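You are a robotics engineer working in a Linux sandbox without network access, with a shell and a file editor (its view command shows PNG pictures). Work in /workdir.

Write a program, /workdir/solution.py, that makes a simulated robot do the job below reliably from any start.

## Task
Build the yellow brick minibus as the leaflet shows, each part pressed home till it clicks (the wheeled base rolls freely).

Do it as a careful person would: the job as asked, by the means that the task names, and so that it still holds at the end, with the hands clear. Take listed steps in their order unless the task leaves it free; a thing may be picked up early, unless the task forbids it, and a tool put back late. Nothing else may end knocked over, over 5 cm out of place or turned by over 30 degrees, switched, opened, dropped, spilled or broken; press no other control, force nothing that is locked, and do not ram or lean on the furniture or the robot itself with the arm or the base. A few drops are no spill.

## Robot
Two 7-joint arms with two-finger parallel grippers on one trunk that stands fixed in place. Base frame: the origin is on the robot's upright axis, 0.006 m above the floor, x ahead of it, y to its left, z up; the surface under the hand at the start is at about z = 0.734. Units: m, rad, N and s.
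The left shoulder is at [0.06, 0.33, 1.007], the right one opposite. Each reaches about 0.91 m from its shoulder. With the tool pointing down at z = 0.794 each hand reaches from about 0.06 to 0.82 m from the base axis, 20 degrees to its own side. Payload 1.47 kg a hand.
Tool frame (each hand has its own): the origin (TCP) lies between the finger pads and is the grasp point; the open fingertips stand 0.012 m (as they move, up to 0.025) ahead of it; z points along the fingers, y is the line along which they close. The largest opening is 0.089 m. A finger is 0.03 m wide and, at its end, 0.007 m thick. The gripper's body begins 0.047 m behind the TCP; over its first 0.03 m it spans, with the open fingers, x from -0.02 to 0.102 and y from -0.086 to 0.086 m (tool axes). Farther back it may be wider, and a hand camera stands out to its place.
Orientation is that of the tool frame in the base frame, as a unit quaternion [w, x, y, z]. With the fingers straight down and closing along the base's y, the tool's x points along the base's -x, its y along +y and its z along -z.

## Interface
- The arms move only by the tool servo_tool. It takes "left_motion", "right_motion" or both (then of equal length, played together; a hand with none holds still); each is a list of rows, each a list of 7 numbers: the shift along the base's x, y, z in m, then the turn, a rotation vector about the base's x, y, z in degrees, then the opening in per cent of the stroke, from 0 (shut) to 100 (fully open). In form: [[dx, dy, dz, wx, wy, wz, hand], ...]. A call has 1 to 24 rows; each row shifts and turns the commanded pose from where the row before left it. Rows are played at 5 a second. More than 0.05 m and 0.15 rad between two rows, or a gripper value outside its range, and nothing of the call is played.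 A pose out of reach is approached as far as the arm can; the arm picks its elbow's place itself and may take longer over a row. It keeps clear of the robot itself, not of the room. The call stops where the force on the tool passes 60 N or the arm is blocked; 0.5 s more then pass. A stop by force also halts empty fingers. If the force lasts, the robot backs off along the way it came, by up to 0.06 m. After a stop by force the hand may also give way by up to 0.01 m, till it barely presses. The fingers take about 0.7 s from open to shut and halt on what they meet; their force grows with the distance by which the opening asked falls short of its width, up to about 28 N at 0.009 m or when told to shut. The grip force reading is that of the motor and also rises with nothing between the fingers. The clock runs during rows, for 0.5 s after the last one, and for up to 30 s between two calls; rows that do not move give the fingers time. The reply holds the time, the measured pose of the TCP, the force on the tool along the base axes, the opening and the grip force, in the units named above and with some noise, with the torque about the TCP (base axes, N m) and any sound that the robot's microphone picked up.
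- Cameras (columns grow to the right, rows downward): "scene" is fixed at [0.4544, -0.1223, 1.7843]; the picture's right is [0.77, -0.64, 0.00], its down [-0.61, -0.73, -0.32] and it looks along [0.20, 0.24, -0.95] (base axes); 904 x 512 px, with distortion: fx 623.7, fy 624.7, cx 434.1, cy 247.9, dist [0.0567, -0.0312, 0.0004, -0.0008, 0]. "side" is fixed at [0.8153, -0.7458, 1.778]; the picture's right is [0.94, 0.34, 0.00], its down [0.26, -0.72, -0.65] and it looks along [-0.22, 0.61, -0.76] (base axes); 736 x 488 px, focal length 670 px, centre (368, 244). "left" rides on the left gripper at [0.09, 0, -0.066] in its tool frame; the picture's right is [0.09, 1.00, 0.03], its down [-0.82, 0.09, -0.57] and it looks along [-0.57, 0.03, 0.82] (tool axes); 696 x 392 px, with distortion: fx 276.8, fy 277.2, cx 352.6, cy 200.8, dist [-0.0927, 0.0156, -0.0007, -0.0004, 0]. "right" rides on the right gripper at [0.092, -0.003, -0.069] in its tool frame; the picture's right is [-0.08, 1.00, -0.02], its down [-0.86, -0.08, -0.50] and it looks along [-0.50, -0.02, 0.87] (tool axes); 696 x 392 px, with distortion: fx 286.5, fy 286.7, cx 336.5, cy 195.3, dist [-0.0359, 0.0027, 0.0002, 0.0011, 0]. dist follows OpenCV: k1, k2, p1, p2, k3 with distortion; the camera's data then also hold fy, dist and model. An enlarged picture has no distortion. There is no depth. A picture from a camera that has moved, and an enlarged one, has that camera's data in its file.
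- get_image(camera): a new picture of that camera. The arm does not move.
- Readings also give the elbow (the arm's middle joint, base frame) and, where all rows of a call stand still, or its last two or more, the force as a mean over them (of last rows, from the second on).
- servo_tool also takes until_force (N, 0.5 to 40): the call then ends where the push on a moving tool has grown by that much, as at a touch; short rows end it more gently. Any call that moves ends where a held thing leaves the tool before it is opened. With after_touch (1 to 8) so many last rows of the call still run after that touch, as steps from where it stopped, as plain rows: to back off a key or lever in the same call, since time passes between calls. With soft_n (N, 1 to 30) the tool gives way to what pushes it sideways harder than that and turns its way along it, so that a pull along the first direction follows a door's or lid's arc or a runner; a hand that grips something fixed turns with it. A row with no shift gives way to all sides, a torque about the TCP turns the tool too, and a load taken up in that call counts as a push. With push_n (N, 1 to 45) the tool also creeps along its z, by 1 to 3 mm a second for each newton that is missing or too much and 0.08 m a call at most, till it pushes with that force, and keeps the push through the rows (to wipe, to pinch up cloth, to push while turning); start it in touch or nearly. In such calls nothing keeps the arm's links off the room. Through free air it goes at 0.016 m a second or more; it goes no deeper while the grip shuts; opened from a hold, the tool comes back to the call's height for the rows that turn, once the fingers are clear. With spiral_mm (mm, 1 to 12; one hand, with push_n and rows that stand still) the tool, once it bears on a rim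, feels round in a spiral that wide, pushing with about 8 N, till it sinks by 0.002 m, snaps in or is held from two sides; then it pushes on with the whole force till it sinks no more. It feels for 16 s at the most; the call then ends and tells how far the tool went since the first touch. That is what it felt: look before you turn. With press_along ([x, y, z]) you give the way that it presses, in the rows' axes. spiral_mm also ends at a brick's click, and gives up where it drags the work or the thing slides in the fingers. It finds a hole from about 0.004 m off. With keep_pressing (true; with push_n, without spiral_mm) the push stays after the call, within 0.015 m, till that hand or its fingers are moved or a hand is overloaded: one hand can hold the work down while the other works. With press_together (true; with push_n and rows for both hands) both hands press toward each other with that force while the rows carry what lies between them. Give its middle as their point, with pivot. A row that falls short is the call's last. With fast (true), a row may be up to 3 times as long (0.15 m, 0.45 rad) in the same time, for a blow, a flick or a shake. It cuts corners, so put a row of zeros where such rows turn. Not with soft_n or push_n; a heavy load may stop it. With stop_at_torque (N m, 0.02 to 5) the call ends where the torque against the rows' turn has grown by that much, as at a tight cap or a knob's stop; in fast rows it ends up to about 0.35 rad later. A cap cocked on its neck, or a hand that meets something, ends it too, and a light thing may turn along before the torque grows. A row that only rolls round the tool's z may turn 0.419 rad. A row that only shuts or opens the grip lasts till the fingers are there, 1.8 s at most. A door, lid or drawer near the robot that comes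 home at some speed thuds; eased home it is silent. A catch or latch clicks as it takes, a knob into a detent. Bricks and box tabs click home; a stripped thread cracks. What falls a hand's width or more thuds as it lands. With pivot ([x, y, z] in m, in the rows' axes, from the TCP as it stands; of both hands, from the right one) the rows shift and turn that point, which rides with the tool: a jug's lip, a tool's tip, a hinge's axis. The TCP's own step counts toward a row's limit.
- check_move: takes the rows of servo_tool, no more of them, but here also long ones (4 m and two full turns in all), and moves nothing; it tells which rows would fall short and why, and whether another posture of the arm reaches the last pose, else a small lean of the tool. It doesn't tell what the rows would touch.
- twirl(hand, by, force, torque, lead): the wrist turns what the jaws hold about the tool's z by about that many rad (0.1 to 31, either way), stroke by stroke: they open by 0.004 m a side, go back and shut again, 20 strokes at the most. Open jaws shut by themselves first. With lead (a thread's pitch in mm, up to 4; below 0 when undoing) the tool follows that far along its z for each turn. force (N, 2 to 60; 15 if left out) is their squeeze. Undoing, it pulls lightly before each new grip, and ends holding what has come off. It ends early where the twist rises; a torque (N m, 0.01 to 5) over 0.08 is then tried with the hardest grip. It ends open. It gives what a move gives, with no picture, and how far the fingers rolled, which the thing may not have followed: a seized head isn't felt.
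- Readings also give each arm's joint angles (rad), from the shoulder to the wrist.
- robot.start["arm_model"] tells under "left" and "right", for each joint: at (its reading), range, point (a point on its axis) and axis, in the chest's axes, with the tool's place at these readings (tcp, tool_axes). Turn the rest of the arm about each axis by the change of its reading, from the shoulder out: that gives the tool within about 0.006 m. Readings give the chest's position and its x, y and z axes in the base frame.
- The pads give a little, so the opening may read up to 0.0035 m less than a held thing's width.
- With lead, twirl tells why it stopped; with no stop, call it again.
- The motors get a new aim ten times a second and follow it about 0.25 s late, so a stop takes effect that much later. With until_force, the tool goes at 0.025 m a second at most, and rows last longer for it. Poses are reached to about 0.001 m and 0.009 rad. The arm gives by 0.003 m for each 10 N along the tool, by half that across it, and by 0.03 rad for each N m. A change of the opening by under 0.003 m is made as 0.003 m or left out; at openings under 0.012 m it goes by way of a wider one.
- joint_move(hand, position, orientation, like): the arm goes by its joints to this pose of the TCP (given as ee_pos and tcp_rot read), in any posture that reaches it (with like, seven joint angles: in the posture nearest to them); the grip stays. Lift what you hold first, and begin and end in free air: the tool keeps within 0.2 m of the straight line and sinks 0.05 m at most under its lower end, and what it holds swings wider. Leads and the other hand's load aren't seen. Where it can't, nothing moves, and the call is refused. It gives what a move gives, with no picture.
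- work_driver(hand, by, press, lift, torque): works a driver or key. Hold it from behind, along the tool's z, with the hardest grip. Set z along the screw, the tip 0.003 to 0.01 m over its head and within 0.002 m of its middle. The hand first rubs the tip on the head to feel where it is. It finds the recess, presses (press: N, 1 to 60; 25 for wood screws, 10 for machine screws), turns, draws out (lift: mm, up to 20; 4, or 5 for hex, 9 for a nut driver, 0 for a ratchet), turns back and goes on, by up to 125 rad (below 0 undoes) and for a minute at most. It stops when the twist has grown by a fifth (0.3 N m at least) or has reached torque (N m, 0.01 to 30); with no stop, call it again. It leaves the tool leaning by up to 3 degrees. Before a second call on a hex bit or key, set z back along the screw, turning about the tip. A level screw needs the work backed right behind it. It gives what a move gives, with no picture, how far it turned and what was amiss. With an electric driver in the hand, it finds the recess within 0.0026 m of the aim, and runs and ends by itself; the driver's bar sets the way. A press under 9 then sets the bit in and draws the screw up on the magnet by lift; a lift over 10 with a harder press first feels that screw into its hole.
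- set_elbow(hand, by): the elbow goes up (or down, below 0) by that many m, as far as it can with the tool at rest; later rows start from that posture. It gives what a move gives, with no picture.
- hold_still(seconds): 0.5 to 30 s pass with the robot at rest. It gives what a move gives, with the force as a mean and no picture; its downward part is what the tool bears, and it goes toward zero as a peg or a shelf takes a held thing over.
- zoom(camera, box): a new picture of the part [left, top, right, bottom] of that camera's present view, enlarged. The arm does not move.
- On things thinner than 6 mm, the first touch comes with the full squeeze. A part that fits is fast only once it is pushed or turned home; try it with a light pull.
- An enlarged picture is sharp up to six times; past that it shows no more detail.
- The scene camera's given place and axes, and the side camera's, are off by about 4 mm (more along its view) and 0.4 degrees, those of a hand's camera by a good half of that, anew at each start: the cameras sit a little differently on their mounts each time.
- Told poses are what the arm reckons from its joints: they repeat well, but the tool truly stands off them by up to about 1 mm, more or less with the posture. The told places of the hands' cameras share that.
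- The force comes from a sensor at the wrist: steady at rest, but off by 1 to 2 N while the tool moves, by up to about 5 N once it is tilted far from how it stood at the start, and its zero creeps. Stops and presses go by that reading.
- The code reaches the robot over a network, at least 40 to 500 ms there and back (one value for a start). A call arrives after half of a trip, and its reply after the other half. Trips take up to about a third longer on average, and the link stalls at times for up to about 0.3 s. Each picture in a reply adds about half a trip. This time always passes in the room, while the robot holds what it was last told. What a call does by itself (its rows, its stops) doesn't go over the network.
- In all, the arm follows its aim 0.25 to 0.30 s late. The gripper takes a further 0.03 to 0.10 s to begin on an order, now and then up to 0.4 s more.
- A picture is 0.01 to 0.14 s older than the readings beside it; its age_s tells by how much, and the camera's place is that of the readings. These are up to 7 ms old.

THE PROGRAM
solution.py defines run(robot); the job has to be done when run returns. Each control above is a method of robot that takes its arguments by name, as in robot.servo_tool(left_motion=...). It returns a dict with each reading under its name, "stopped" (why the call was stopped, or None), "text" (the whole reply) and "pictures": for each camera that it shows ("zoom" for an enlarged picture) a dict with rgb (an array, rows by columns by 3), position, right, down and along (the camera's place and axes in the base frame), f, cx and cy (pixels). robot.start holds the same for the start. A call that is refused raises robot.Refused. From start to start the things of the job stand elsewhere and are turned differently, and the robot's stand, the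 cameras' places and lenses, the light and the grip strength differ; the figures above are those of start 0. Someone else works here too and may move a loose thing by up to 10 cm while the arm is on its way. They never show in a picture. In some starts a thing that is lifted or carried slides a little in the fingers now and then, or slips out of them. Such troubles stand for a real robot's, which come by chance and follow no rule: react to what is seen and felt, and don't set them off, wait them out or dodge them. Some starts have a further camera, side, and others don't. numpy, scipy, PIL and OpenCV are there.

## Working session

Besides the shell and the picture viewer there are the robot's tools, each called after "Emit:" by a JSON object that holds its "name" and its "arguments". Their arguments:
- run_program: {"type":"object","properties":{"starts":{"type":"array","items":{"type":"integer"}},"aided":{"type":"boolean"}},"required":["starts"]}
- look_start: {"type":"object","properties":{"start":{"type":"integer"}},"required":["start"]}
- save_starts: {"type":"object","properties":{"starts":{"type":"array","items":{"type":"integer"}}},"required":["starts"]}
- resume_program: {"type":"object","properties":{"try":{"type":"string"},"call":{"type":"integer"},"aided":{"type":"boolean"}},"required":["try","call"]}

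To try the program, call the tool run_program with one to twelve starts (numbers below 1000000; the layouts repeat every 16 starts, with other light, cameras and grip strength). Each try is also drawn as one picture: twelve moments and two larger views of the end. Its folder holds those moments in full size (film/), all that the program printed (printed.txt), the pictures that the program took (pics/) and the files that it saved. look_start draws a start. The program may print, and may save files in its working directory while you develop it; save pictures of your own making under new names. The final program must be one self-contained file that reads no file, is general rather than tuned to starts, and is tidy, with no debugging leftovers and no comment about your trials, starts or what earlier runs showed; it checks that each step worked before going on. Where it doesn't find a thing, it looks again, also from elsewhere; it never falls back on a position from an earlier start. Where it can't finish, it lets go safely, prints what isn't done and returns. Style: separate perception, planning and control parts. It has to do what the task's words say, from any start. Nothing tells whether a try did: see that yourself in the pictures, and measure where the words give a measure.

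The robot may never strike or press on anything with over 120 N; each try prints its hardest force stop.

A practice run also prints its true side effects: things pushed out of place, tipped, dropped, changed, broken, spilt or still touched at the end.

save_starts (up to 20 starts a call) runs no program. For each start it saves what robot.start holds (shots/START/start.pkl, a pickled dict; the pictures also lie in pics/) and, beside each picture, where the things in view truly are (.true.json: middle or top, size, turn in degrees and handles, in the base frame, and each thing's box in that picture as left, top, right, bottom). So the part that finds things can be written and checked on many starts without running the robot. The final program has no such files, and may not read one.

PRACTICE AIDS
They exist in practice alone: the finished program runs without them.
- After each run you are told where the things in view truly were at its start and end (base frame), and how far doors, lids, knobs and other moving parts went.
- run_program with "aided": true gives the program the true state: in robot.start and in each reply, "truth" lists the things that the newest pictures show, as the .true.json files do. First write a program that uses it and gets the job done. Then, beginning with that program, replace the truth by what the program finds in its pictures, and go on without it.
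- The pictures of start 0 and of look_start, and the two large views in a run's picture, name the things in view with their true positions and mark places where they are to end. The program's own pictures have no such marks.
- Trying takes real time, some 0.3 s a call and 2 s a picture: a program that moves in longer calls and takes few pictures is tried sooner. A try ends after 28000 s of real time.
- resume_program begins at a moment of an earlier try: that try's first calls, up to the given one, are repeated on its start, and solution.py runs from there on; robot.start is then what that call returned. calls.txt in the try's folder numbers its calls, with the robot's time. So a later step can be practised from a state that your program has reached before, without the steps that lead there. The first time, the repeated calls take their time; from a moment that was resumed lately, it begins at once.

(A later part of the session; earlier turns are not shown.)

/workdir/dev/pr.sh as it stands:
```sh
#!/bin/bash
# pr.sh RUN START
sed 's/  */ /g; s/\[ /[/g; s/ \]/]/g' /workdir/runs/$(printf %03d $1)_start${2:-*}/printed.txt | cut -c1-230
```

```bash
cd /workdir && dev/pr.sh 17 21 | tail -40; wc -l dev/*.py
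```

```text
 75 125 ! ['heard: click'] None
 75 125 press [-1. -1.5 -4. -0.2 0. -0.] [-0.1 0.6 -3.7 0.2 0. -0.] [-2. 0.1 27.3] [0.27 0.1 -0.08]
 76 126 press [4.1 6.1 16.3 1.2 -1.1 0.1] [-0.3 -0.7 -3.7 0.2 -0.1 -0.] [-0.5 0.2 0.5] [-0.13 0.03 -0.03]
 77 126 sight q 0.60 0.62 off [-0.13 -0.09 0.13][0.13 0.02 0.01] dheld [0. -0.2 -0.34][-0.1 -0.28 -0.] bus [351.8 9.1 776.5] h-90.1 t0.2 F [-0.5 0.2 0.5]
 79 129 STEP 1 left floor brick
 79 129 pick left cost 5.1 direct True w 64 open 82 at [534.6 336.5 762.8] h111.3 t0.0 grasp [-0. -7. 16.9] h-90.0 t0.0
 83 136 detect ['yellow br 0.78', 'wide wind 0.65', 'small win 0.72', 'small win 0.65']
 83 136 pick left cost 5.0 direct True w 64 open 82 at [534.1 336. 763.4] h111.2 t0.0 grasp [-0. -7. 16.9] h-90.0 t0.0
 87 144 took w 63.7 err [-0.83 -0.36 0.33][0.34 0.06 0.03] F [-0.1 0. 0.2]
 90 149 sight q 0.74 0.65 off [0.41 1.64 35.22][-0.44 0.19 -0.06] dheld [-0.24 -0.77 -0.15][0.09 -0.13 -0.09] bus [352.6 9.5 776.9] h-89.9 t0.1 F [0. 0. 0.]
 93 152 sight q 0.71 0.70 off [0.6 0.19 6.79][0.22 -0.05 0.02] dheld [-0.4 0.21 0.56][-0.12 0.17 0.03] bus [352.3 9.6 776.7] h-89.9 t0.2 F [-0.2 0.1 0.3]
 95 154 sight q 0.73 0.68 off [0.63 0.61 4.11][0.23 -0.02 0.04] dheld [0.3 -0.04 -0.31][0.04 -0. 0.01] bus [352.3 9.2 776.5] h-90.0 t0.2 F [0. -0.1 0.3]
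 96 154 press [0. -0.1 -4. 0. -0. -0.] [0. -1.1 0.1 0. 0.1 0.] [-1.9 -0.3 9.1] [0.22 0.18 0.04]
 97 155 press [-1.1 0.9 -4. 0.2 -0.1 0.] [0.2 -1.5 0.1 -0.1 0.1 -0.1] [-0.7 0. 15.2] [0.3 0.34 -0.02]
 98 156 press [-0.6 1.5 -4. 0.4 0.1 0.1] [0.3 -1.6 0. 0. -0.1 -0.1] [-3.7 -0.1 24.6] [0.48 0.17 0.01]
 99 157 press [-2.5 1.5 -4. 0.4 0. 0.1] [0.5 -1.6 -0.4 -0. -0.2 -0.] [-1.4 0.1 27.8] [-0.39 0.34 -0.08]
100 158 press [-1.3 1.7 -4. -0.4 0.3 -0.1] [0.5 -1. -0.8 -0.2 -0.6 -0.] [-3.3 0. 35.6] [0.05 0.12 0.08]
101 158 press [-2.5 1. -4. 0.2 0.4 0.1] [0. 0.2 -5.7 -0.5 -0.6 0.3] [0. 0.7 33.9] [-0.51 0.29 -0.1]
102 159 press [0. 0.2 -4. -0. 0.6 -0.4] [0.6 -1.9 -6.4 -1.3 0.3 0.2] [-1.8 -0.1 40.5] [-0.7 0.17 0.23]
103 160 press [8.7 -8.7 21.6 -2.1 -1. 0.4] [0.1 -1.4 -6.3 -1.4 0.5 0.1] [0. -0.1 0.1] [0.02 0.01 -0.02]
104 160 sight q 0.71 0.69 off [0.35 0.42 4.28][-1.89 -0.03 -0.09] dheld [0.87 0.23 -6.38][1.34 -1.8 0.27] bus [352.4 7.4 776.8] h-90.0 t0.1 F [0. -0.1 0.1]
106 163 SETBACK the yellow brick did not click
Traceback (most recent call last):
 File "solution.py", line 1508, in run
 try: _run(rec)
 ~~~~^^^^^
 File "solution.py", line 1447, in run
 builder.build(step)
 ~~~~~~~~~~~~~^^^^^^
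 File "solution.py", line 1480, in w
 r = f(*a, **k)
 File "solution.py", line 1430, in build
 self.fit_part(arm, step, held, pick.grasp.width)
 ~~~~~~~~~~~~~^^^^^^^^^^^^^^^^^^^^^^^^^^^^^^^^^^^
 File "solution.py", line 1416, in fit_part
 raise Setback(f"the {step.kind.name} did not click")
<run_path>.Setback: the yellow brick did not click

real 227 cpu 29
 
   64 dev/dbg.py
   19 dev/mont.py
   25 dev/ov.py
  322 dev/p1_model.py
  261 dev/p2_see.py
  137 dev/p3_table.py
  287 dev/p4_plan.py
  162 dev/p5_ctl.py
  280 dev/p6_job.py
    7 dev/t1.py
    8 dev/t2.py
   17 dev/t3.py
   34 dev/t_lib.py
  121 dev/v0.py
   33 dev/x1.py
   14 dev/x2.py
   17 dev/x3.py
   24 dev/x4.py
   15 dev/x5.py
   33 dev/x6.py
   47 dev/x_lib.py
 1927 total
```

```bash
cd /workdir && cat dev/p1_model.py
```

```text
"""Builds the yellow brick minibus of the leaflet on its wheeled base.

The scene camera finds the parts. The base is set down where both arms reach it, and each hand
camera is calibrated on it. Every part is then looked at closely, picked up, lined up with its
studs by the hand camera, pressed home and checked.
"""
import itertools
from dataclasses import dataclass, field
from functools import cached_property, lru_cache

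import cv2
import numpy as np
from scipy.optimize import least_squares
from scipy.spatial.transform import Rotation

# ======================================================================================
# Geometry
# ======================================================================================

MM = 0.001
DEG = np.pi / 180
X, Y, Z = np.eye(3)


def turn(vector):
    """The rotation matrix of a rotation vector."""
    return Rotation.from_rotvec(vector).as_matrix()


def turn_vector(matrix):
    return Rotation.from_matrix(matrix[:3, :3]).as_rotvec()


def pose(position=(0, 0, 0), rotation=np.eye(3)):
    matrix = np.eye(4)
    matrix[:3, :3], matrix[:3, 3] = rotation, position
    return matrix


def from_twist(twist):
    return pose(twist[:3], turn(twist[3:]))


def to_twist(matrix):
    return np.r_[matrix[:3, 3], turn_vector(matrix)]


def inverse(matrix):
    return np.linalg.inv(matrix)


def apply(matrix, points):
    return np.asarray(points) @ matrix[:3, :3].T + matrix[:3, 3]


def raised(matrix, height):
    return pose(height * Z) @ matrix


def length(vectors):
    return np.linalg.norm(vectors, axis=-1)


def unit(vectors):
    return vectors / (length(vectors)[..., None] + 1e-12)


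def wrap(angle):
    return (angle + np.pi) % (2 * np.pi) - np.pi


def heading(matrix):
    """The direction of a frame's x axis, seen from above."""
    return np.arctan2(matrix[1, 0], matrix[0, 0])


def grid(*axes):
    return np.stack(np.meshgrid(*axes, indexing="ij"), -1).reshape(-1, len(axes))


def span(half, step):
    """Values from -half to half, zero among them."""
    count = int(round(half / step))
    return np.arange(-count, count + 1) * step


@dataclass
class Solid:
    """A convex body: the points with normals @ point <= offsets."""
    normals: np.ndarray
    offsets: np.ndarray

    @staticmethod
    def box(low, high):
        return Solid(np.vstack([np.eye(3), -np.eye(3)]), np.r_[high, -np.asarray(low)])

    @staticmethod
    def post(centre, radius, bottom, top, sides=8):
        angles = np.arange(sides) * 2 * np.pi / sides
        walls = np.c_[np.cos(angles), np.sin(angles), 0 * angles]
        return Solid(np.vstack([walls, Z, -Z]), np.r_[walls[:, :2] @ centre + radius, top, -bottom])

    def cut(self, normal, point):
        return Solid(np.vstack([self.normals, normal]), np.r_[self.offsets, normal @ point])

    def moved(self, matrix):
        normals = self.normals @ matrix[:3, :3].T
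        return Solid(normals, self.offsets + normals @ matrix[:3, 3])

    def distance(self, points):
        """How far points are outside at least; below zero inside."""
        return (points @ self.normals.T - self.offsets).max(-1)

    def hides(self, points, rays):
        rate = rays @ self.normals.T
        reach = (self.offsets - 0.1 * MM - points @ self.normals.T) / np.where(rate == 0, 1e-9, rate)
        return np.where(rate >= 0, reach, np.inf).min(1) > np.where(rate < 0, reach, 0).max(1)


# ======================================================================================
# The kit and its leaflet
# ======================================================================================

PITCH = 16 * MM
LEVEL = 19.2 * MM
PLAY = 0.25 * MM
STUD_RADIUS, STUD_BORE, STUD_HEIGHT = 4.6 * MM, 2.95 * MM, 4.15 * MM
SLOPE_LIP = 7 * MM
WINDOW_JAMB, WINDOW_SILL = 4.6 * MM, 6.4 * MM
PLATE, DECK = 10.6 * MM, 32 * MM            # the base plate's thickness; its top over the table
AXLE = 49 * MM                              # from the base's middle
TRAY_FLOOR, TRAY_RIM, TRAY_WALL = 4 * MM, 16 * MM, 6 * MM


@dataclass(frozen=True)
class Kind:
    """A sort of part. Its frame lies in its middle, x along it and z along its studs."""
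    name: str
    colour: str
    form: str
    columns: int
    rows: int
    height: float
    symmetry: int = 2

    @cached_property
    def half(self):
        return np.array([self.columns * PITCH / 2 - PLAY, self.rows * PITCH / 2 - PLAY, self.height / 2])

    @cached_property
    def cells(self):
        return grid(*[(np.arange(n) - (n - 1) / 2) * PITCH for n in (self.columns, self.rows)])

    @cached_property
    def studs(self):
        return self.cells[self.cells[:, 1] < 0] if self.form == "slope" else self.cells

    @cached_property
    def likenesses(self):
        """The turns that leave the part as it is."""
        return [pose(rotation=turn(Z * 2 * np.pi * k / self.symmetry)) for k in range(self.symmetry)]


BASE = Kind("wheeled base", "grey", "plate", 8, 4, PLATE)
YELLOW = Kind("yellow brick", "yellow", "brick", 4, 2, LEVEL)
WHITE = Kind("white brick", "white", "brick", 4, 2, LEVEL)
SLOPE = Kind("yellow slope", "yellow", "slope", 4, 2, LEVEL, symmetry=1)
WIDE_WINDOW = Kind("wide window", "blue", "window", 4, 1, 2 * LEVEL)
SMALL_WINDOW = Kind("small window", "blue", "window", 2, 1, 2 * LEVEL)
ROUND = Kind("orange round brick", "orange", "round", 2, 2, LEVEL, symmetry=4)


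@dataclass(frozen=True)
class Step:
    """A part's place on the base: its middle in columns (from the rear), rows and levels."""
    title: str
    kind: Kind
    column: float
    row: float
    level: int
    angle: float = -90 * DEG

    @cached_property
    def seat(self):
        height = PLATE / 2 + self.level * LEVEL + self.kind.height / 2
        return pose([(self.column - 3.5) * PITCH, (self.row - 1.5) * PITCH, height], turn(Z * self.angle))


LEAFLET = (
    Step("right floor brick", YELLOW, 1.5, 0.5, 0, angle=0),
    Step("left floor brick", YELLOW, 1.5, 2.5, 0, angle=0),
    Step("white floor brick", WHITE, 4.5, 1.5, 0),
    Step("bonnet", SLOPE, 6.5, 1.5, 0),
    Step("rear window", WIDE_WINDOW, 0, 1.5, 1),
    Step("right side window", SMALL_WINDOW, 2.5, 0, 1, angle=0),
    Step("left side window", SMALL_WINDOW, 2.5, 3, 1, angle=0),
    Step("windscreen", WIDE_WINDOW, 5, 1.5, 1),
    Step("rear roof brick", YELLOW, 0.5, 1.5, 3),
    Step("white roof brick", WHITE, 2.5, 1.5, 3),
    Step("front roof brick", YELLOW, 4.5, 1.5, 3),
    Step("roof light", ROUND, 4.5, 1.5, 4),
)


@dataclass(eq=False)
class Thing:
    """A part where it was seen. Quality is how well its edges showed, evidence how many did."""
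    kind: Kind
    pose: np.ndarray
    quality: float = 0.0
    evidence: float = 0.0

    @property
    def position(self):
        return self.pose[:3, 3]

    @property
    def upright(self):
        return self.pose[2, 2] > 0.8


@dataclass
class Shape:
    """Points along a body's edges, with the edge's way and the two faces that meet in it."""
    points: np.ndarray
    tangents: np.ndarray
    faces: np.ndarray
    solids: list

    def moved(self, matrix):
        rotation = matrix[:3, :3].T
        return Shape(apply(matrix, self.points), self.tangents @ rotation, self.faces @ rotation,
                     [solid.moved(matrix) for solid in self.solids])

    def only(self, chosen):
        return Shape(self.points[chosen], self.tangents[chosen], self.faces[chosen], self.solids)

    def thinned(self, count):
        return self.only(np.random.default_rng(0).permutation(len(self.points))[:count])

    def seen_from(self, eye, screens=()):
        rays = unit(eye - self.points)
        shown = np.flatnonzero(np.einsum("nij,nj->ni", self.faces, rays).max(1) > 0.08)
        for solid in [*screens, *self.solids]:
            shown = shown[~solid.hides(self.points[shown], rays[shown])]
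        return self.only(shown)


def straight_edge(start, end, *faces):
    start, end = np.array(start), np.array(end)
    count = max(2, int(length(end - start) / (2 * MM)))
    return [(start + (end - start) * (k + 0.5) / count, unit(end - start), faces) for k in range(count)]


def round_edge(centre, radius, count, cap=None, outward=1):
    spokes = [turn(Z * 2 * np.pi * (k + 0.5) / count) @ X for k in range(count)]
    return [(centre + radius * spoke, np.cross(Z, spoke), (outward * spoke, spoke if cap is None else cap))
            for spoke in spokes]


def prism_edges(half_length, profile):
    """The edges of a body along x whose cross-section has these (y, z) corners, anticlockwise."""
    corners = [np.array([0, y, z]) for y, z in profile]
    sides = list(zip(corners, corners[1:] + corners[:1]))
    normals = [np.cross(unit(end - start), X) for start, end in sides]
    edges = []
    for k, (start, end) in enumerate(sides):
        edges += straight_edge(start - half_length * X, start + half_length * X, normals[k - 1], normals[k])
        for way in (X, -X):
            edges += straight_edge(start + half_length * way, end + half_length * way, way, normals[k])
    return edges, Solid(np.array([*normals, X, -X]),
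                        np.r_[[n @ c for n, c in zip(normals, corners)], half_length, half_length])


@lru_cache(None)
def shape_of(kind):
    """A part's shape; the first of its solids is its body without the studs."""
    a, b, h = kind.half
    if kind.form == "round":
        edges = round_edge(h * Z, a, 48, Z) + round_edge(-h * Z, a, 48, -Z)
        body = Solid.post(np.zeros(2), a - 0.2 * MM, -h, h, 24)
    else:
        front = [(b, SLOPE_LIP - h), (0, h)] if kind.form == "slope" else [(b, h)]
        edges, body = prism_edges(a, [(-b, -h), (b, -h), *front, (-b, h)])
    if kind.form == "window":
        x, z = a - WINDOW_JAMB, h - WINDOW_SILL
        for side, sign in itertools.product((1, -1), repeat=2):
            edges += straight_edge((-x, side * b, sign * z), (x, side * b, sign * z), side * Y, side * Y)
            edges += straight_edge((sign * x, side * b, -z), (sign * x, side * b, z), side * Y, side * Y)
    solids = [body]
    for stud in kind.studs:
        top = np.r_[stud, h + STUD_HEIGHT]
        edges += round_edge(top, STUD_RADIUS, 14, Z) + round_edge(top, STUD_BORE, 12, Z, outward=-1)
        edges += round_edge(np.r_[stud, h], STUD_RADIUS + 0.1 * MM, 14)
        solids.append(Solid.post(stud, 0.9 * STUD_RADIUS, h, h + STUD_HEIGHT))
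    return Shape(*map(np.array, zip(*edges)), solids)


@lru_cache(None)
def bus_shape(steps):
    """The shape of the base with these steps built on it."""
    shapes = [shape_of(step.kind).moved(step.seat) for step in reversed(steps)] + [shape_of(BASE)]
    bodies = [shape.solids[0] for shape in shapes]
    whole = Shape(np.vstack([shape.points for shape in shapes]), np.vstack([shape.tangents for shape in shapes]),
                  np.vstack([shape.faces for shape in shapes]),
                  bodies + [stud for shape in shapes for stud in shape.solids[1:]])
    return whole.only(np.min([body.distance(whole.points + 0.3 * MM * Z) for body in bodies], 0) > -0.2 * MM)


def resting_turns(kind):
    """The ways in which a part can lie on a level top, upright first."""
    quarter = np.pi / 2
    ways = [0 * X, quarter * X, 2 * quarter * X]
    ways += {"round": [], "slope": [quarter * Y, -quarter * Y]}.get(kind.form, [quarter * Y])
    return [turn(way) for way in ways]


def underside(kind, rotation):
    """How far a part, turned so, reaches below its middle."""
    return DECK - PLATE / 2 if kind is BASE else -(shape_of(kind).points @ rotation[2, :3]).min()
```

```bash
cd /workdir && cat dev/p2_see.py dev/p3_table.py
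```

```text
# ======================================================================================
# Perception
# ======================================================================================

TINTS = {"orange": (-20, 32, 0.45), "yellow": (22, 68, 0.5), "green": (75, 185, 0.24), "blue": (180, 260, 0.42)}
GOOD_MATCH = 0.33


class Picture:
    """An undistorted picture. Its pose is the told one, put right by the camera's mount error."""

    def __init__(self, data, mount):
        axes = Rotation.from_matrix(np.c_[data["right"], data["down"], data["along"]]).as_matrix()
        self.rgb = np.ascontiguousarray(data["rgb"]).astype(np.float32)
        self.told = pose(data["position"], axes)
        self.pose = self.told @ mount
        self.eye = self.pose[:3, 3]
        self.focal = float(data["f"])
        self.centre = np.array([data["cx"], data["cy"]]) - 0.5
        self.size = np.array(self.rgb.shape[1::-1])
        self._fields, self._masks = {}, {}

    def local(self, points):
        return (points - self.eye) @ self.pose[:3, :3]

    def project(self, points):
        local = self.local(points)
        return self.centre + self.focal * local[..., :2] / np.maximum(local[..., 2:], 1e-4)

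    def margin(self, points):
        """How far inside the picture points lie, in pixels."""
        pixels = self.project(points)
        return np.minimum(pixels, self.size - 1 - pixels).min(-1)

    def scale(self, point):
        """Pixels for each metre at this point."""
        return self.focal / max(self.local(point)[2], 0.02)

    def read(self, image, points):
        """An image's values where these points show; zero outside."""
        pixels = np.clip(np.rint(self.project(points)), 0, self.size - 1).astype(int)
        values = image[pixels[..., 1], pixels[..., 0]]
        values[self.margin(points) < 0] = 0
        return values

    def directions(self, points, tangents):
        local, along = self.local(points), tangents @ self.pose[:3, :3]
        return unit(along[..., :2] * local[..., 2:] - local[..., :2] * along[..., 2:])

    @cached_property
    def smooth(self):
        return cv2.GaussianBlur(self.rgb, (0, 0), 0.7)

    def edge_field(self, shrink):
        """Edge strength (0 to 1) and twice the edge's direction, as complex numbers."""
        if shrink not in self._fields:
            image = cv2.resize(self.rgb, None, fx=shrink, fy=shrink, interpolation=cv2.INTER_AREA)
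            gx, gy = (cv2.Scharr(image, -1, *order) / 32 for order in ((1, 0), (0, 1)))
            energy = (gx * gx + gy * gy).sum(2) + (1.5 + 0.025 * length(image)) ** 2
            parts = np.dstack([(gy * gy - gx * gx).sum(2), -2 * (gx * gy).sum(2)]) / energy[..., None]
            parts = cv2.GaussianBlur(parts, (0, 0), 0.7)
            self._fields[shrink] = np.pad((parts[..., 0] + 1j * parts[..., 1])[1:-1, 1:-1], 1)
        return self._fields[shrink]

    def mask(self, colour):
        if colour not in self._masks:
            self._masks[colour] = colour_mask(self.rgb, colour)
        return self._masks[colour]


def colour_mask(rgb, colour):
    hue, saturation, _ = cv2.split(cv2.cvtColor(cv2.GaussianBlur(rgb, (0, 0), 1.2) + 2, cv2.COLOR_RGB2HSV))
    if colour not in TINTS:
        return saturation < 0.5
    first_hue, last_hue, least_saturation = TINTS[colour]
    return ((hue - first_hue) % 360 < last_hue - first_hue) & (saturation > least_saturation)


def scan(picture, shape, rotations, centres, density=1.2 / MM):
    """How well a shape's edges show (-1 to 1), for each rotation and each of some close centres."""
    middle = centres.mean(0)
    shrink = min(1.0, 2 ** (np.round(2 * np.log2(density / picture.scale(middle))) / 2))
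    edges = picture.edge_field(shrink)
    back = np.swapaxes(rotations, 1, 2)
    points = shape.points @ back
    rays = unit((picture.eye - middle - points) @ rotations)
    facing = np.einsum("kij,rkj->rki", shape.faces, rays).max(2) > 0.08
    ways = picture.directions(middle + points, shape.tangents @ back)
    weights = (facing * (ways[..., 0] - 1j * ways[..., 1]) ** 2).astype(np.complex64)
    lens = shrink * np.array([[picture.focal, 0, 0], [0, picture.focal, 0], [*(picture.centre + 0.5), 1 / shrink]])
    offsets = (points @ picture.pose[:3, :3] @ lens).astype(np.float32)
    origins = (picture.local(centres) @ lens).astype(np.float32)
    u, v, depth = (origins[None, :, None, k] + offsets[:, None, :, k] for k in range(3))
    index = (np.clip(v / depth, 0, edges.shape[0] - 1).astype(np.int32) * edges.shape[1]
             + np.clip(u / depth, 0, edges.shape[1] - 1).astype(np.int32))
    return (edges.take(index) @ weights[..., None])[..., 0].real / np.maximum(facing.sum(1), 1)[:, None]


def edge_offsets(picture, pixels, normals, spread):
    """How far along its normal an edge lies from each pixel, and how sure that is."""
    stride = max(0.5, spread / 5)
    steps = span(3 * spread + 2, stride)
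    lines = pixels[:, None] + steps[None, :, None] * normals[:, None]
    sideways = (normals[:, ::-1] * [1, -1])[:, None]
    profile = np.mean([cv2.remap(picture.smooth, (lines + k * sideways).astype(np.float32), None,
                                 cv2.INTER_LINEAR, borderMode=cv2.BORDER_REPLICATE) for k in (-1.3, 0, 1.3)], 0)
    slope = length(profile[:, 2:] - profile[:, :-2]) / np.sqrt(2 * stride)
    before, here, after = slope[:, :-2], slope[:, 1:-1], slope[:, 2:]
    peak = (here > before) & (here >= after)
    places = steps[2:-2] + peak * stride / 2 * (before - after) / np.minimum(before - 2 * here + after, -1e-6)
    contrast = (here / (1.5 + 0.025 * length(profile[:, 2:-2]))) ** 2
    weights = peak * contrast / (1 + contrast) * np.exp(-0.5 * (places / spread) ** 2)
    total = weights.sum(1)
    return (weights * places).sum(1) / (total + 1e-9), total / (total + 0.3)


def shown_edges(picture, shape, place, screens=()):
    back = inverse(place)
    shape = shape.only(picture.margin(apply(place, shape.points)) > 3)
    return shape.seen_from(apply(back, picture.eye), [screen.moved(back) for screen in screens])


def fit(picture, shape, guess, doubt, screens=(), reach=1.0 * MM):
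    """Draws a shape onto the picture's edges, from a pose that is off by about `reach` at most.

    Doubt is how far the guess may be off, along and about the shape's own axes. Gives the pose,
    how well the edges match there, and how many of them are in view.
    """
    place, scale = guess, picture.scale(guess[:3, 3])
    stiffness = np.diag(1 / np.square(doubt))
    for turn_number, spread in enumerate(np.geomspace(reach, 0.2 * MM, 10)):
        if turn_number % 5 == 0:
            edges = shown_edges(picture, shape, place, screens)
            if len(edges.points) < 25:
                return guess, 0.0, 0
        points = apply(place, edges.points)
        local = picture.local(points)
        normals = picture.directions(points, edges.tangents @ place[:3, :3].T)[:, ::-1] * [-1, 1]
        offsets, weights = edge_offsets(picture, picture.project(points), normals, max(0.8, spread * scale))
        pull = np.c_[normals, -(normals * local[:, :2]).sum(1) / local[:, 2]] * picture.focal / local[:, 2:]
        pull = pull @ picture.pose[:3, :3].T @ place[:3, :3]
        jacobian = np.c_[pull, np.cross(edges.points, pull)]
        weighted = jacobian.T * weights / 4
        strain = stiffness @ to_twist(inverse(guess) @ place)
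        place = place @ from_twist(np.linalg.solve(weighted @ jacobian + stiffness, weighted @ offsets - strain))
    quality = scan(picture, edges, place[None, :3, :3], place[None, :3, 3], density=2.5 / MM)[0, 0]
    return place, float(quality), len(edges.points)


def fit_firmly(picture, shape, guess, doubt, screens=(), hop=PITCH):
    """Fits till the pose settles, and makes sure that it is not a whole stud off."""
    best = fit(picture, shape, guess, doubt, screens, 1.3 * MM)
    for _ in range(3):
        place, quality, _ = best
        if quality < 0.7 * GOOD_MATCH:
            break
        hops = apply(place, hop * np.array([0 * X, X, -X, Y, -Y]))
        edges = shown_edges(picture, shape, place, screens)
        scores = np.array([scan(picture, edges, place[None, :3, :3], centre[None])[0, 0] for centre in hops])
        settled = length(place[:3, 3] - guess[:3, 3]) < 1.5 * MM
        scores[0] *= 0.9 if settled else 1.0
        if settled and (hop == 0 or scores.argmax() == 0):
            break
        guess = pose(hops[scores.argmax()], place[:3, :3])
        other = fit(picture, shape, guess, doubt, screens)
        if other[1] <= quality:
            break
        best = other
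    return best


def colour_match(picture, kind, place, screens=()):
    """Whether a part shows in its colour (0 to 1); glare may wash out most of a tint."""
    edges = shape_of(kind).points
    points = apply(place, 0.8 * edges[np.abs(edges[:, 2]) <= kind.half[2] + 1e-6])
    shown = picture.margin(points) > 0
    for screen in screens:
        shown &= ~screen.hides(points, unit(picture.eye - points))
    share = picture.read(picture.mask(kind.colour), points[shown]).mean() if shown.any() else 0.0
    return float(np.interp(share, (0.05, 0.3) if kind.colour in TINTS else (0.5, 0.8), (0, 1)))


def overlap(first, second):
    """Whether two sightings claim the same room."""
    if length(first.position - second.position) > length(first.kind.half) + length(second.kind.half):
        return False
    for one, other in ((first, second), (second, first)):
        points = apply(one.pose, grid(*[np.linspace(-1, 1, 4)] * 3) * (one.kind.half - 5 * MM))
        points[:, 2] = other.position[2]
        if shape_of(other.kind).solids[0].moved(other.pose).distance(points).min() < 0:
            return True
    return False


def likely_middles(picture, kind, scale):
    """Where in a picture the middle of such a part may lie."""
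    window = (int(PITCH * scale) | 1,) * 2
    filled = cv2.morphologyEx(picture.mask(kind.colour).astype(np.float32), cv2.MORPH_CLOSE, np.ones(window))
    likely = cv2.blur(filled, window) > 0.4
    if kind.colour not in TINTS:
        light = picture.rgb.min(2)
        near, around = (cv2.blur(light, (int(size * scale) | 1,) * 2) for size in (0.02, 0.12))
        busy = cv2.blur(np.abs(picture.edge_field(1.0)), (int(0.032 * scale) | 1,) * 2)
        likely &= (busy > 0.1) & (near > 1.08 * around if kind.colour == "white" else near < 1.5 * around)
    return likely


def sweep(picture, shape, rotations, centres):
    """The likeliest poses of a shape among many centres, patch by patch, each with its score."""
    hints = []
    patches = np.unique(centres[:, :2] // (24 * MM), axis=0, return_inverse=True)[1].ravel()
    for patch in np.unique(patches):
        close = centres[patches == patch]
        scores = scan(picture, shape, rotations, close)
        for _ in range(2):
            r, c = np.unravel_index(scores.argmax(), scores.shape)
            hints.append((pose(close[c], rotations[r]), float(scores[r, c])))
            scores[:, length(close - close[c]) < 10 * MM] = -1
    return hints


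def share_out(pictures, low, high, floor_at):
    """Spots on the floor between two corners, grouped by the picture that shows them best."""
    places = grid(*[np.arange(a, b, 2 * MM) for a, b in zip(low, high)])
    spots = np.c_[places, floor_at(places)]
    choices = np.argmax([picture.margin(spots + LEVEL * Z) for picture in pictures], 0)
    return [(picture, spots[choices == k]) for k, picture in enumerate(pictures) if (choices == k).any()]


def detect(pictures, kinds, low, high, floor_at, screens=(), known=(), toppled=False):
    """Finds parts of these kinds between two corners on the table, the best seen first."""
    hints = []
    for kind, (picture, spots) in itertools.product(kinds, share_out(pictures, low, high, floor_at)):
        likely = likely_middles(picture, kind, picture.scale(spots.mean(0)))
        sample = shape_of(kind).thinned(220)
        for way, resting in enumerate(resting_turns(kind)[:None if toppled and kind is not BASE else 1]):
            angles = np.arange(0, 2 * np.pi / (1 if way else kind.symmetry), 2.8 * MM / length(kind.half))
            centres = spots + Z * underside(kind, resting)
            hints += [(Thing(kind, *hint), picture) for hint in
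                      sweep(picture, sample, turn(np.outer(angles, Z)) @ resting, centres[picture.read(likely, centres)])]
    sightings, tried = [], []
    for hint, picture in sorted(hints, key=lambda pair: -pair[0].quality):
        if hint.quality < GOOD_MATCH / 2:
            break
        rivals = [other for other in tried if other.kind is hint.kind and overlap(hint, other)]
        if len(rivals) > 3 or rivals and hint.quality < 0.7 * rivals[0].quality:
            continue
        tried.append(hint)
        upward = np.abs(hint.pose[2, :3])
        doubt = np.r_[10 * MM - 7 * MM * upward, 0.5 * DEG + 5 * DEG * upward]
        place, quality, count = fit_firmly(picture, shape_of(hint.kind), hint.pose, doubt, screens)
        quality *= colour_match(picture, hint.kind, place, screens)
        if quality > GOOD_MATCH:
            sightings.append(Thing(hint.kind, place, quality, quality ** 2 * np.sqrt(count)))
    found = []
    for thing in sorted(sightings, key=lambda thing: -thing.evidence):
        if not any(overlap(thing, other) for other in [*known, *found]):
            found.append(thing)
    return found


@dataclass
class Tray:
    pose: np.ndarray
    half: np.ndarray

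    def outside(self, places):
        """How far places (x, y) lie outside the tray; below zero within it."""
        local = (np.asarray(places)[..., :2] - self.pose[:2, 3]) @ self.pose[:2, :2]
        return (np.abs(local) - self.half).max(-1)

    def solids(self, table):
        block = Solid.box([*-self.half, table - 0.1], [*self.half, table + TRAY_RIM])
        walls = [block.cut(-way, way * np.r_[self.half - TRAY_WALL, 0]) for way in (X, -X, Y, -Y)]
        return [solid.moved(self.pose) for solid in walls]


class TableMap:
    """A picture laid flat on a level plane, with the table's own colour made grey."""
    CELL = 2 * MM
    LOW, HIGH = np.array([0.2, -0.8]), np.array([1.15, 0.8])

    def __init__(self, picture, height):
        axes = [np.arange(a, b, self.CELL) for a, b in zip(self.LOW, self.HIGH)]
        points = grid(*axes, [height]).reshape(len(axes[0]), len(axes[1]), 3)
        rgb = cv2.remap(picture.smooth, picture.project(points).astype(np.float32), None, cv2.INTER_LINEAR) + 4
        self.height, self.places = height, points[..., :2]
        self.shown = (picture.margin(points) > 3) & (rgb.max(2) > 5)
        tints = (rgb / rgb.mean(2, keepdims=True))[self.shown]
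        usual = np.median(tints, 0)
        for radius in (0.15, 0.1, 0.06):
            usual = np.median(np.vstack([tints[length(tints - usual) < radius], usual]), 0)
        self.rgb = rgb / usual

    def patches(self, mask, least_area):
        """The outlines of a mask's patches in the base frame, the largest first."""
        outlines = cv2.findContours(mask, cv2.RETR_EXTERNAL, cv2.CHAIN_APPROX_NONE)[0]
        large = [outline for outline in outlines if cv2.contourArea(outline) * self.CELL ** 2 > least_area]
        return [(self.LOW + outline[:, 0, ::-1] * self.CELL).astype(np.float32)
                for outline in sorted(large, key=cv2.contourArea, reverse=True)]

    def trays(self):
        green = (self.rgb[..., 1] > 1.13 * self.rgb[..., ::2].max(2)).astype(np.uint8)
        boxes = map(cv2.minAreaRect, self.patches(cv2.morphologyEx(green, cv2.MORPH_OPEN, np.ones((3, 3))), 0.02))
        return [Tray(pose([*middle, 0], turn(Z * angle * DEG)), np.array(size) / 2)
                for middle, size, angle in boxes if 0.15 < min(size) and max(size) < 0.45]

    def clutter(self, base):
        """Edges of some length, but for those of the base."""
        shade = cv2.GaussianBlur(np.log(self.rgb + 20), (0, 0), 1.0)
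        edges = cv2.Canny(np.clip(90 * (shade - 3), 0, 255).astype(np.uint8), 22, 50, L2gradient=True)
        edges[length(self.places - base[:2]) < 0.115] = 0
        _, labels, sizes, _ = cv2.connectedComponentsWithStats(edges)
        return ((sizes[labels, cv2.CC_STAT_AREA] > 15) & (edges > 0)).astype(np.uint8)

    def beside(self, trays):
        return np.min([tray.outside(self.places) for tray in trays] + [np.ones(self.shown.shape)], 0)

    def bare_places(self, trays, base):
        """Places on the bare table round the base, and how much room each of them has."""
        free = self.shown & (self.clutter(base) == 0) & (self.beside(trays) > 0)
        room = cv2.distanceTransform(free.astype(np.uint8), cv2.DIST_L2, 5) * self.CELL
        labels = cv2.connectedComponents((room > 0.04).astype(np.uint8))[1]
        bare = ((labels == labels.flat[length(self.places - base[:2]).argmin()]) & (labels > 0))[::4, ::4]
        return self.places[::4, ::4][bare], room[::4, ::4][bare]

    def leaflet(self, trays, base):
        """The printed card that leans back behind the base, as solids."""
        behind = (self.places[..., 0] > base[0] + 0.05) & (np.abs(self.places[..., 1] - base[1]) < 0.4)
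        printed = self.clutter(base) * (behind & (self.beside(trays) > 0.02))
        for operation, size in ((cv2.MORPH_CLOSE, 39), (cv2.MORPH_OPEN, 25)):
            printed = cv2.morphologyEx(printed, operation, np.ones((size, size)))
        solids = []
        for outline in self.patches(printed, 0.015)[:1]:
            foot = cv2.convexHull(outline[outline[:, 0] < outline[:, 0].min() + 0.15])[:, 0]
            sides = unit(np.roll(foot, -1, 0) - foot)[:, ::-1] * [1, -1]
            sides *= np.sign((sides * (foot - foot.mean(0))).sum(1))[:, None]
            normals = unit(np.c_[sides, 0.25 * (sides[:, 0] < -0.8)])
            solids.append(Solid(normals, (normals * np.c_[foot, np.full(len(foot), self.height)]).sum(1) + 0.015))
        return solids


def track(picture, shape, guess, shifts, turns, doubt, screens=(), hop=0.0):
    """Finds a shape near a guess, among these shifts and turns (base frame) about its middle."""
    edges = shown_edges(picture, shape, guess, screens).thinned(300)
    if len(edges.points) < 25:
        return guess, 0.0
    rotations, centres = turn(turns) @ guess[:3, :3], guess[:3, 3] + shifts
    scores = scan(picture, edges, rotations, centres, density=1.5 / MM)
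    r, c = np.unravel_index(scores.argmax(), scores.shape)
    return fit_firmly(picture, shape, pose(centres[c], rotations[r]), doubt, screens, hop)[:2]


def track_bus(picture, steps, guess, screens=(), slack=1.0):
    shifts = grid(span(22 * MM * slack, 1.5 * MM), span(9 * MM * slack, 1.5 * MM), [0]) @ guess[:3, :3].T
    turns = np.outer(span(6 * DEG * slack, 1.5 * DEG), Z)
    doubt = [5 * MM] * 3 + [2 * DEG] * 3
    return track(picture, bus_shape(steps), guess, shifts, turns, doubt, screens, PITCH * (slack >= 1))


def find_bus(pictures, steps, low, high, floor_at, screens=()):
    """Finds the partly built bus anywhere between two corners; gives its pose and its match."""
    sample = bus_shape(steps).seen_from(10 * Z).thinned(250)
    rotations = turn(np.outer(np.arange(0, 360, 2.5) * DEG, Z))
    hints = []
    for picture, spots in share_out(pictures, low, high, floor_at):
        window = (int(0.06 * picture.scale(spots.mean(0))) | 1,) * 2
        busy = cv2.blur(np.abs(picture.edge_field(1.0)), window) > 0.08
        centres = spots + Z * underside(BASE, np.eye(3))
        hints += [(*hint, picture) for hint in sweep(picture, sample, rotations, centres[picture.read(busy, centres)])]
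    hints.sort(key=lambda hint: -hint[1])
    return max((track_bus(picture, steps, place, screens) for place, _, picture in hints[:8]),
               key=lambda result: result[1], default=(None, 0.0))


def track_held(picture, kind, guess, tool, screens=(), slack=1.0):
    """Finds the part between the fingers, where it can slide along the pads and swing about them."""
    slide = span(7.5 * MM * slack, 1.5 * MM)
    shifts = grid(slide, [0], slide) @ tool[:3, :3].T
    spins = span(10 * DEG * slack, 5 * DEG) if kind.form == "round" else [0]
    turns = grid([0], span(15 * DEG * slack, 3 * DEG), spins) @ tool[:3, :3].T
    return track(picture, shape_of(kind), guess, shifts, turns, [4 * MM] * 3 + [3 * DEG] * 3, screens)


def solve_mount(sightings):
    """A hand camera's mount error and the base's pose, from (told camera pose, base in camera) pairs."""
    first = sightings[0][0] @ sightings[0][1]
    noise = np.array([0.3 * MM] * 3 + [0.2 * DEG] * 3)

    def misfit(values):
        mount, base = from_twist(values[:6]), first @ from_twist(values[6:])
        errors = [to_twist(inverse(base) @ told @ mount @ seen) / noise for told, seen in sightings]
        return np.r_[np.ravel(errors), values[:3] / (4 * MM), values[3:6] / (0.4 * DEG), base[:2, 2] / (0.15 * DEG)]

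    result = least_squares(misfit, np.zeros(12), loss="soft_l1", x_scale=1e-3)
    return from_twist(result.x[:6]), first @ from_twist(result.x[6:]), float(np.sqrt(np.mean(result.fun ** 2)))
```

```bash
cd /workdir && cat dev/p4_plan.py
```

```text
# ======================================================================================
# Planning
# ======================================================================================

STROKE = 88.7 * MM
PAD_HALF = 15 * MM
POINT_DOWN = np.diag([1.0, -1.0, -1.0])
RELEASE_GAP = 3 * MM
IMPOSSIBLE = 1000.0
REGRASP_COST = 6.0


@dataclass
class World:
    """What is known of the table and the things on it."""
    table: float = 0.738
    bus: np.ndarray = None
    built: tuple = ()
    loose: list = field(default_factory=list)
    trays: list = field(default_factory=list)
    leaflet: list = field(default_factory=list)
    bare: np.ndarray = None
    room: np.ndarray = None

    def floor_at(self, places):
        inside = sum((tray.outside(places) < 0 for tray in self.trays), np.zeros(np.shape(places)[:-1]))
        return self.table + TRAY_FLOOR * (inside > 0)

    def wanted(self):
        return [step.kind for step in LEAFLET if step not in self.built]

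    def obstacles(self, near, but=None, with_bus=True):
        solids = [wall for tray in self.trays for wall in tray.solids(self.table)] + self.leaflet
        solids += [solid.moved(thing.pose) for thing in self.loose if thing is not but for solid in bulk_of(thing.kind)]
        if with_bus:
            solids += [solid.moved(self.bus) for solid in bus_bulk(self.built)]
        return [solid for solid in solids if solid.distance(near) < 0.2]

    def skyline(self, start, end):
        """The height of the tallest thing that may stand along a way."""
        way = np.linspace(start[:2], end[:2], 20)
        top = self.table + TRAY_FLOOR + 2 * LEVEL + STUD_HEIGHT
        for thing in self.loose + [Thing(step.kind, self.bus @ step.seat) for step in self.built]:
            if length(way - thing.position[:2]).min() < 0.16:
                top = max(top, apply(thing.pose, shape_of(thing.kind).points)[:, 2].max())
        return top


@lru_cache(None)
def bulk_of(kind):
    """A part as an obstacle: its body, and a slab round its studs."""
    top = kind.half[2]
    return [shape_of(kind).solids[0], Solid.box([*kind.studs.min(0) - STUD_RADIUS, 0],
                                                [*kind.studs.max(0) + STUD_RADIUS, top + STUD_HEIGHT])]


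def bus_bulk(steps):
    return bulk_of(BASE) + [solid.moved(step.seat) for step in steps for solid in bulk_of(step.kind)]


def fingertip(opening):
    """How far the fingertips stand ahead of the TCP: they swing forward as the fingers shut."""
    swing = 0.0355 - (STROKE - opening) / 2
    return np.sqrt(0.055 ** 2 - swing ** 2) - 0.030


def finger_blocks(inner, outer):
    """The corners of the boxes that the fingers fill between two openings (tool frame)."""
    tip = max(fingertip(inner), fingertip(outer))
    blocks = [((-PAD_HALF, inner / 2, tip - 0.044), (PAD_HALF, outer / 2 + 0.007, tip)),
              ((-0.013, inner / 2, tip - 0.044), (0.013, outer / 2 + 0.013, tip - 0.010)),
              ((-0.020, inner / 2 + 0.003, -0.047), (0.020, outer / 2 + 0.032, tip - 0.042))]
    return blocks + [((x0, -y1, z0), (x1, -y0, z1)) for (x0, y0, z0), (x1, y1, z1) in blocks]


@lru_cache(None)
def hand_points(inner, outer):
    """Points that fill the fingers, the gripper's body, its camera and the wrist (tool frame)."""
    def fill(low, high, step):
        return grid(*[np.linspace(a, b, int((b - a) / step) + 2) for a, b in zip(low, high)])

    body = [((-0.025, -0.086, -0.08), (0.025, 0.086, -0.047)), ((0.06, -0.025, -0.11), (0.12, 0.025, -0.047)),
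            ((-0.06, -0.06, -0.25), (0.06, 0.06, -0.08))]
    steps = [7 * MM, 9 * MM, 15 * MM] * 2 + [0.04, 0.03, 0.07]
    return np.vstack([fill(*block, step) for block, step in zip(finger_blocks(inner, outer) + body, steps)])


def finger_screens(tool, opening):
    """The fingers as solids that hide things from the hand's camera."""
    spare = np.array([1.5 * MM, 0, 1.5 * MM])
    return [Solid.box(low - spare, high + spare).moved(tool)
            for low, high in finger_blocks(opening + 1 * MM, opening + 3 * MM)]


def clearance(points, solids):
    return min([solid.distance(points).min() for solid in solids], default=1.0)


def bearing(shoulder, place):
    return np.arctan2(place[1] - shoulder[1], place[0] - shoulder[0])


def wrist_angle(shoulder, tool):
    """The hand's turn from the middle of its range, where its camera is on the far side."""
    return wrap(heading(tool) - bearing(shoulder, tool[:3, 3]))


def hand_down(shoulder, place, angle=0.0, lean=0.0):
    """A tool pose at this wrist angle; a lean lifts the camera and tips the fingers toward it."""
    return pose(place, turn(Z * (bearing(shoulder, place) + angle)) @ POINT_DOWN @ turn(Y * lean))


def strain(shoulder, tool):
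    """A cost that grows as the arm nears full stretch or its wrist nears the end of its range."""
    axis = tool[:3, 2]
    back = shoulder - (tool[:3, 3] - 0.247 * axis)
    stretch = length(back - 0.076 * unit(back - axis * (back @ axis)))
    return (np.interp(stretch, [0.15, 0.22, 0.54, 0.595, 0.612, 0.62, 1], [IMPOSSIBLE, 0, 0, 1, 8, 100, 9000])
            + np.interp(abs(wrist_angle(shoulder, tool)) / DEG, [0, 95, 130, 145, 150], [0, 0.4, 2, 12, IMPOSSIBLE]))


@dataclass(eq=False)
class Grasp:
    """A way to hold a part: the tool's pose in the part's frame and the width between the pads."""
    tool: np.ndarray
    width: float
    cost: float
    square: bool


def grasp_at(angle, offset, tip_height, width, cost, lean=0.0, roll=0.0):
    rotation = turn(Z * angle) @ turn(X * roll) @ POINT_DOWN @ turn(Y * lean)
    tips = turn(Z * angle) @ [offset + 6 * MM * np.tan(lean), 0, tip_height + PAD_HALF * abs(np.sin(lean))]
    return Grasp(pose(tips - fingertip(width) * rotation[:, 2], rotation), width,
                 cost + 3 * abs(lean) + 40 * abs(roll), lean == 0 and roll == 0)


@lru_cache(None)
def grasps_of(kind):
    """The ways to take an upright part from above."""
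    if kind is BASE:
        return [grasp_at(angle, 0, -8 * MM, 2 * kind.half[1], 0, lean * DEG, roll * DEG)
                for angle, lean, roll in itertools.product((0, np.pi), (0, 15, 28, 40), (0, 7, -7))]
    grasps = []
    heights = (7, 13, 22, 29) if kind.form == "window" else (3.5, 6.5, 10, 13.5)
    for angle in np.arange(0, 360, 22.5 if kind.form == "round" else 90):
        breadth, reach = kind.half[:2] if angle % 180 == 0 else kind.half[1::-1]
        by_lip = kind.form == "slope" and angle % 180 == 0
        offsets = [0] if kind.form == "round" else span(max(breadth - 10 * MM, 14 * MM), 7 * MM)
        for offset, height, lean in itertools.product(offsets, [2] if by_lip else heights, (0, 14, 26, 38)):
            cost = 40 * abs(offset) + 3 * (height * MM / kind.height) ** 2 + 3 * by_lip
            grasps.append(grasp_at(angle * DEG, offset, height * MM - kind.half[2], 2 * reach, cost, lean * DEG))
    return grasps


@lru_cache(None)
def bearing_point(step):
    """The middle of the studs that take a part (bus frame)."""
    sockets = apply(step.seat, np.c_[step.kind.cells, np.full(len(step.kind.cells), -step.kind.half[2])])
    below = [(BASE, np.eye(4))] + [(other.kind, other.seat) for other in LEAFLET]
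    studs = np.vstack([apply(seat, np.c_[kind.studs, np.full(len(kind.studs), kind.half[2])]) for kind, seat in below])
    return sockets[length(sockets[:, None] - studs).min(1) < MM].mean(0)


def tips_bus(step):
    """Whether a part is pressed on behind the rear axle, so that the front has to be held down."""
    return bearing_point(step)[0] < -AXLE


def is_at_rear(world, shoulder):
    return shoulder[1] * world.bus[1, 0] < 0


def plan_brace(world, shoulder):
    """The pose in which shut fingers, leaning in from the front, rest on the bus's foremost top studs."""
    studs = np.vstack([apply(step.seat, np.c_[step.kind.studs, np.full(len(step.kind.studs), step.kind.half[2])])
                       for step in world.built])
    x, _, z = studs[np.argmax(studs[:, 0] + studs[:, 2])]
    options = []
    for sign in (1, -1):
        rotation = turn(Y * 40 * DEG) @ turn(Z * sign * 90 * DEG) @ POINT_DOWN
        edge = min((rotation @ [0, y, fingertip(0)] for y in (7 * MM, -7 * MM)), key=lambda corner: corner[2])
        options.append(world.bus @ pose([x, 0, z + STUD_HEIGHT] - edge, rotation))
    return min(options, key=lambda tool: strain(shoulder, tool))


def plan_seating(world, step, shoulder, hold, width):
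    """The cost of pressing a part home with this hold (tool in the part's frame), and its seat."""
    options = []
    for likeness in step.kind.likenesses:
        seat = step.seat @ likeness
        tool = seat @ hold
        margin = clearance(apply(tool, hand_points(width, width + 2 * RELEASE_GAP)), bus_bulk(world.built))
        along = apply(inverse(hold), shape_of(step.kind).points)[:, 0]
        pinch = np.clip([along.min(), along.max()], -PAD_HALF, PAD_HALF)
        lever = apply(inverse(tool), bearing_point(step))[:2] - [pinch.mean(), 0]
        cost = (np.interp(margin / MM, [0, 0.8, 2], [IMPOSSIBLE, 5, 0]) + (length(lever) / (2.5 * MM)) ** 2
                + np.interp(np.ptp(pinch) / MM, [8, 15], [10, 0]) + strain(shoulder, world.bus @ tool))
        if tips_bus(step) and (tool[0, 0] > -0.5 or not is_at_rear(world, shoulder)):
            cost += IMPOSSIBLE
        options.append((cost, seat))
    return min(options, key=lambda option: option[0])


@dataclass
class Pick:
    cost: float
    thing: Thing
    side: str
    grasp: Grasp
    opening: float
    direct: bool

    @property
    def tool(self):
        return self.thing.pose @ self.grasp.tool


def plan_pick(world, things, shoulders, step=None, shunned=()):
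    """The best way to pick up one of these things; direct if it can be seated as it is held."""
    options = []
    for thing, (side, shoulder) in itertools.product(things, shoulders.items()):
        later = [other for other in LEAFLET if other is not step and other not in world.built]
        spare = 1.5 * (is_at_rear(world, shoulder) and any(tips_bus(other) and other.kind is thing.kind for other in later))
        for grasp in grasps_of(thing.kind):
            tool = thing.pose @ grasp.tool
            failures = sum(np.abs(to_twist(inverse(other) @ tool) / ([0.012] * 3 + [0.2] * 3)).max() < 1 for other in shunned)
            crossing = 20 * max(0, -np.sign(shoulder[1]) * thing.position[1] - 0.1)
            options.append((grasp.cost + strain(shoulder, tool) + 8 * failures + crossing + spare, thing, side, grasp))
    obstacles = {thing: world.obstacles(thing.position, thing, thing.kind is not BASE) for thing in things}
    best = None
    for cost, thing, side, grasp in sorted(options, key=lambda option: option[0]):
        if cost >= (best.cost if best else IMPOSSIBLE):
            break
        seating = 0.0
        if step:
            seating = plan_seating(world, step, shoulders[side], grasp.tool, grasp.width)[0] if grasp.square else IMPOSSIBLE
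        cost += min(seating, REGRASP_COST)
        for gap in (9 * MM, 5 * MM, 3 * MM, 2 * MM):
            points = apply(thing.pose @ grasp.tool, hand_points(grasp.width, grasp.width + 2 * gap))
            margin = min(gap, clearance(points, obstacles[thing]))
            total = cost + np.interp(margin / MM, [-4, 0, 1, 2, 3, 5, 9], [200, 30, 9, 3.5, 1.5, 0.3, 0])
            if best is None or total < best.cost:
                best = Pick(total, thing, side, grasp, grasp.width + 2 * gap, seating < REGRASP_COST)
    return best


def plan_work_spot(world, shoulders):
    """Where the base is best built on: on bare table in easy reach of both arms, rolling crosswise."""
    far = np.max([length(world.bare - shoulder[:2]) for shoulder in shoulders.values()], 0)
    cost = np.interp(far, [0.45, 0.55, 0.6, 0.66, 1.5], [0, 0.3, 1.3, 8, 300])
    cost += np.interp(world.room, [0, 0.08, 0.1, 0.13, 0.2], [100, 8, 2, 0.3, 0])
    return world.bare[cost.argmin()]


def plan_free_spot(world, shoulders, near):
    """A bare place in easy reach of these arms where a part can be put down and taken anew."""
    room = np.min([world.room, Tray(world.bus, np.array([0.075, 0.055])).outside(world.bare)]
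                  + [length(world.bare - thing.position[:2]) - 0.04 for thing in world.loose], 0)
    cost = np.interp(room, [-0.1, 0.05, 0.09], [300, 10, 0]) + 3 * length(world.bare - near[:2])
    for shoulder in shoulders:
        cost += np.interp(length(world.bare - shoulder[:2]), [0, 0.3, 0.38, 0.55, 0.65, 1.5], [300, 5, 0, 0, 5, 300])
    return world.bare[cost.argmin()]


def plan_sidestep(step, built):
    """A small shift (bus frame) that keeps a part clear of its neighbours on the way down."""
    points = apply(step.seat, shape_of(step.kind).points) + 2 * STUD_HEIGHT * Z
    shifts = 2.5 * MM * np.array([0 * X, X, -X, Y, -Y])
    return max(shifts, key=lambda shift: round(min(2 * MM, clearance(points + shift, bus_bulk(built))), 4))


def plan_path(shoulder, start, goal, stride):
    """Tool poses along a straight way, with the wrist turning the way round that it can."""
    angles = [wrist_angle(shoulder, tool) for tool in (start, goal)]
    tilts = [turn_vector(inverse(hand_down(shoulder, tool[:3, 3], angle)) @ tool)
             for tool, angle in zip((start, goal), angles)]
    swing = wrap(bearing(shoulder, goal[:3, 3]) - bearing(shoulder, start[:3, 3])) + angles[1] - angles[0]
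    rows = max(length(goal[:3, 3] - start[:3, 3]) / stride, (abs(swing) + length(tilts[1] - tilts[0])) / 0.11)
    speeds = np.ones(int(rows) + 1) if rows < 2 else np.r_[0.5, np.ones(int(rows)), 0.5]
    path = []
    for share in np.cumsum(speeds) / speeds.sum():
        place, angle, tilt = (a + (b - a) * share for a, b in ((start[:3, 3], goal[:3, 3]), angles, tilts))
        path.append(hand_down(shoulder, place, angle) @ pose(rotation=turn(tilt)))
    return path
```

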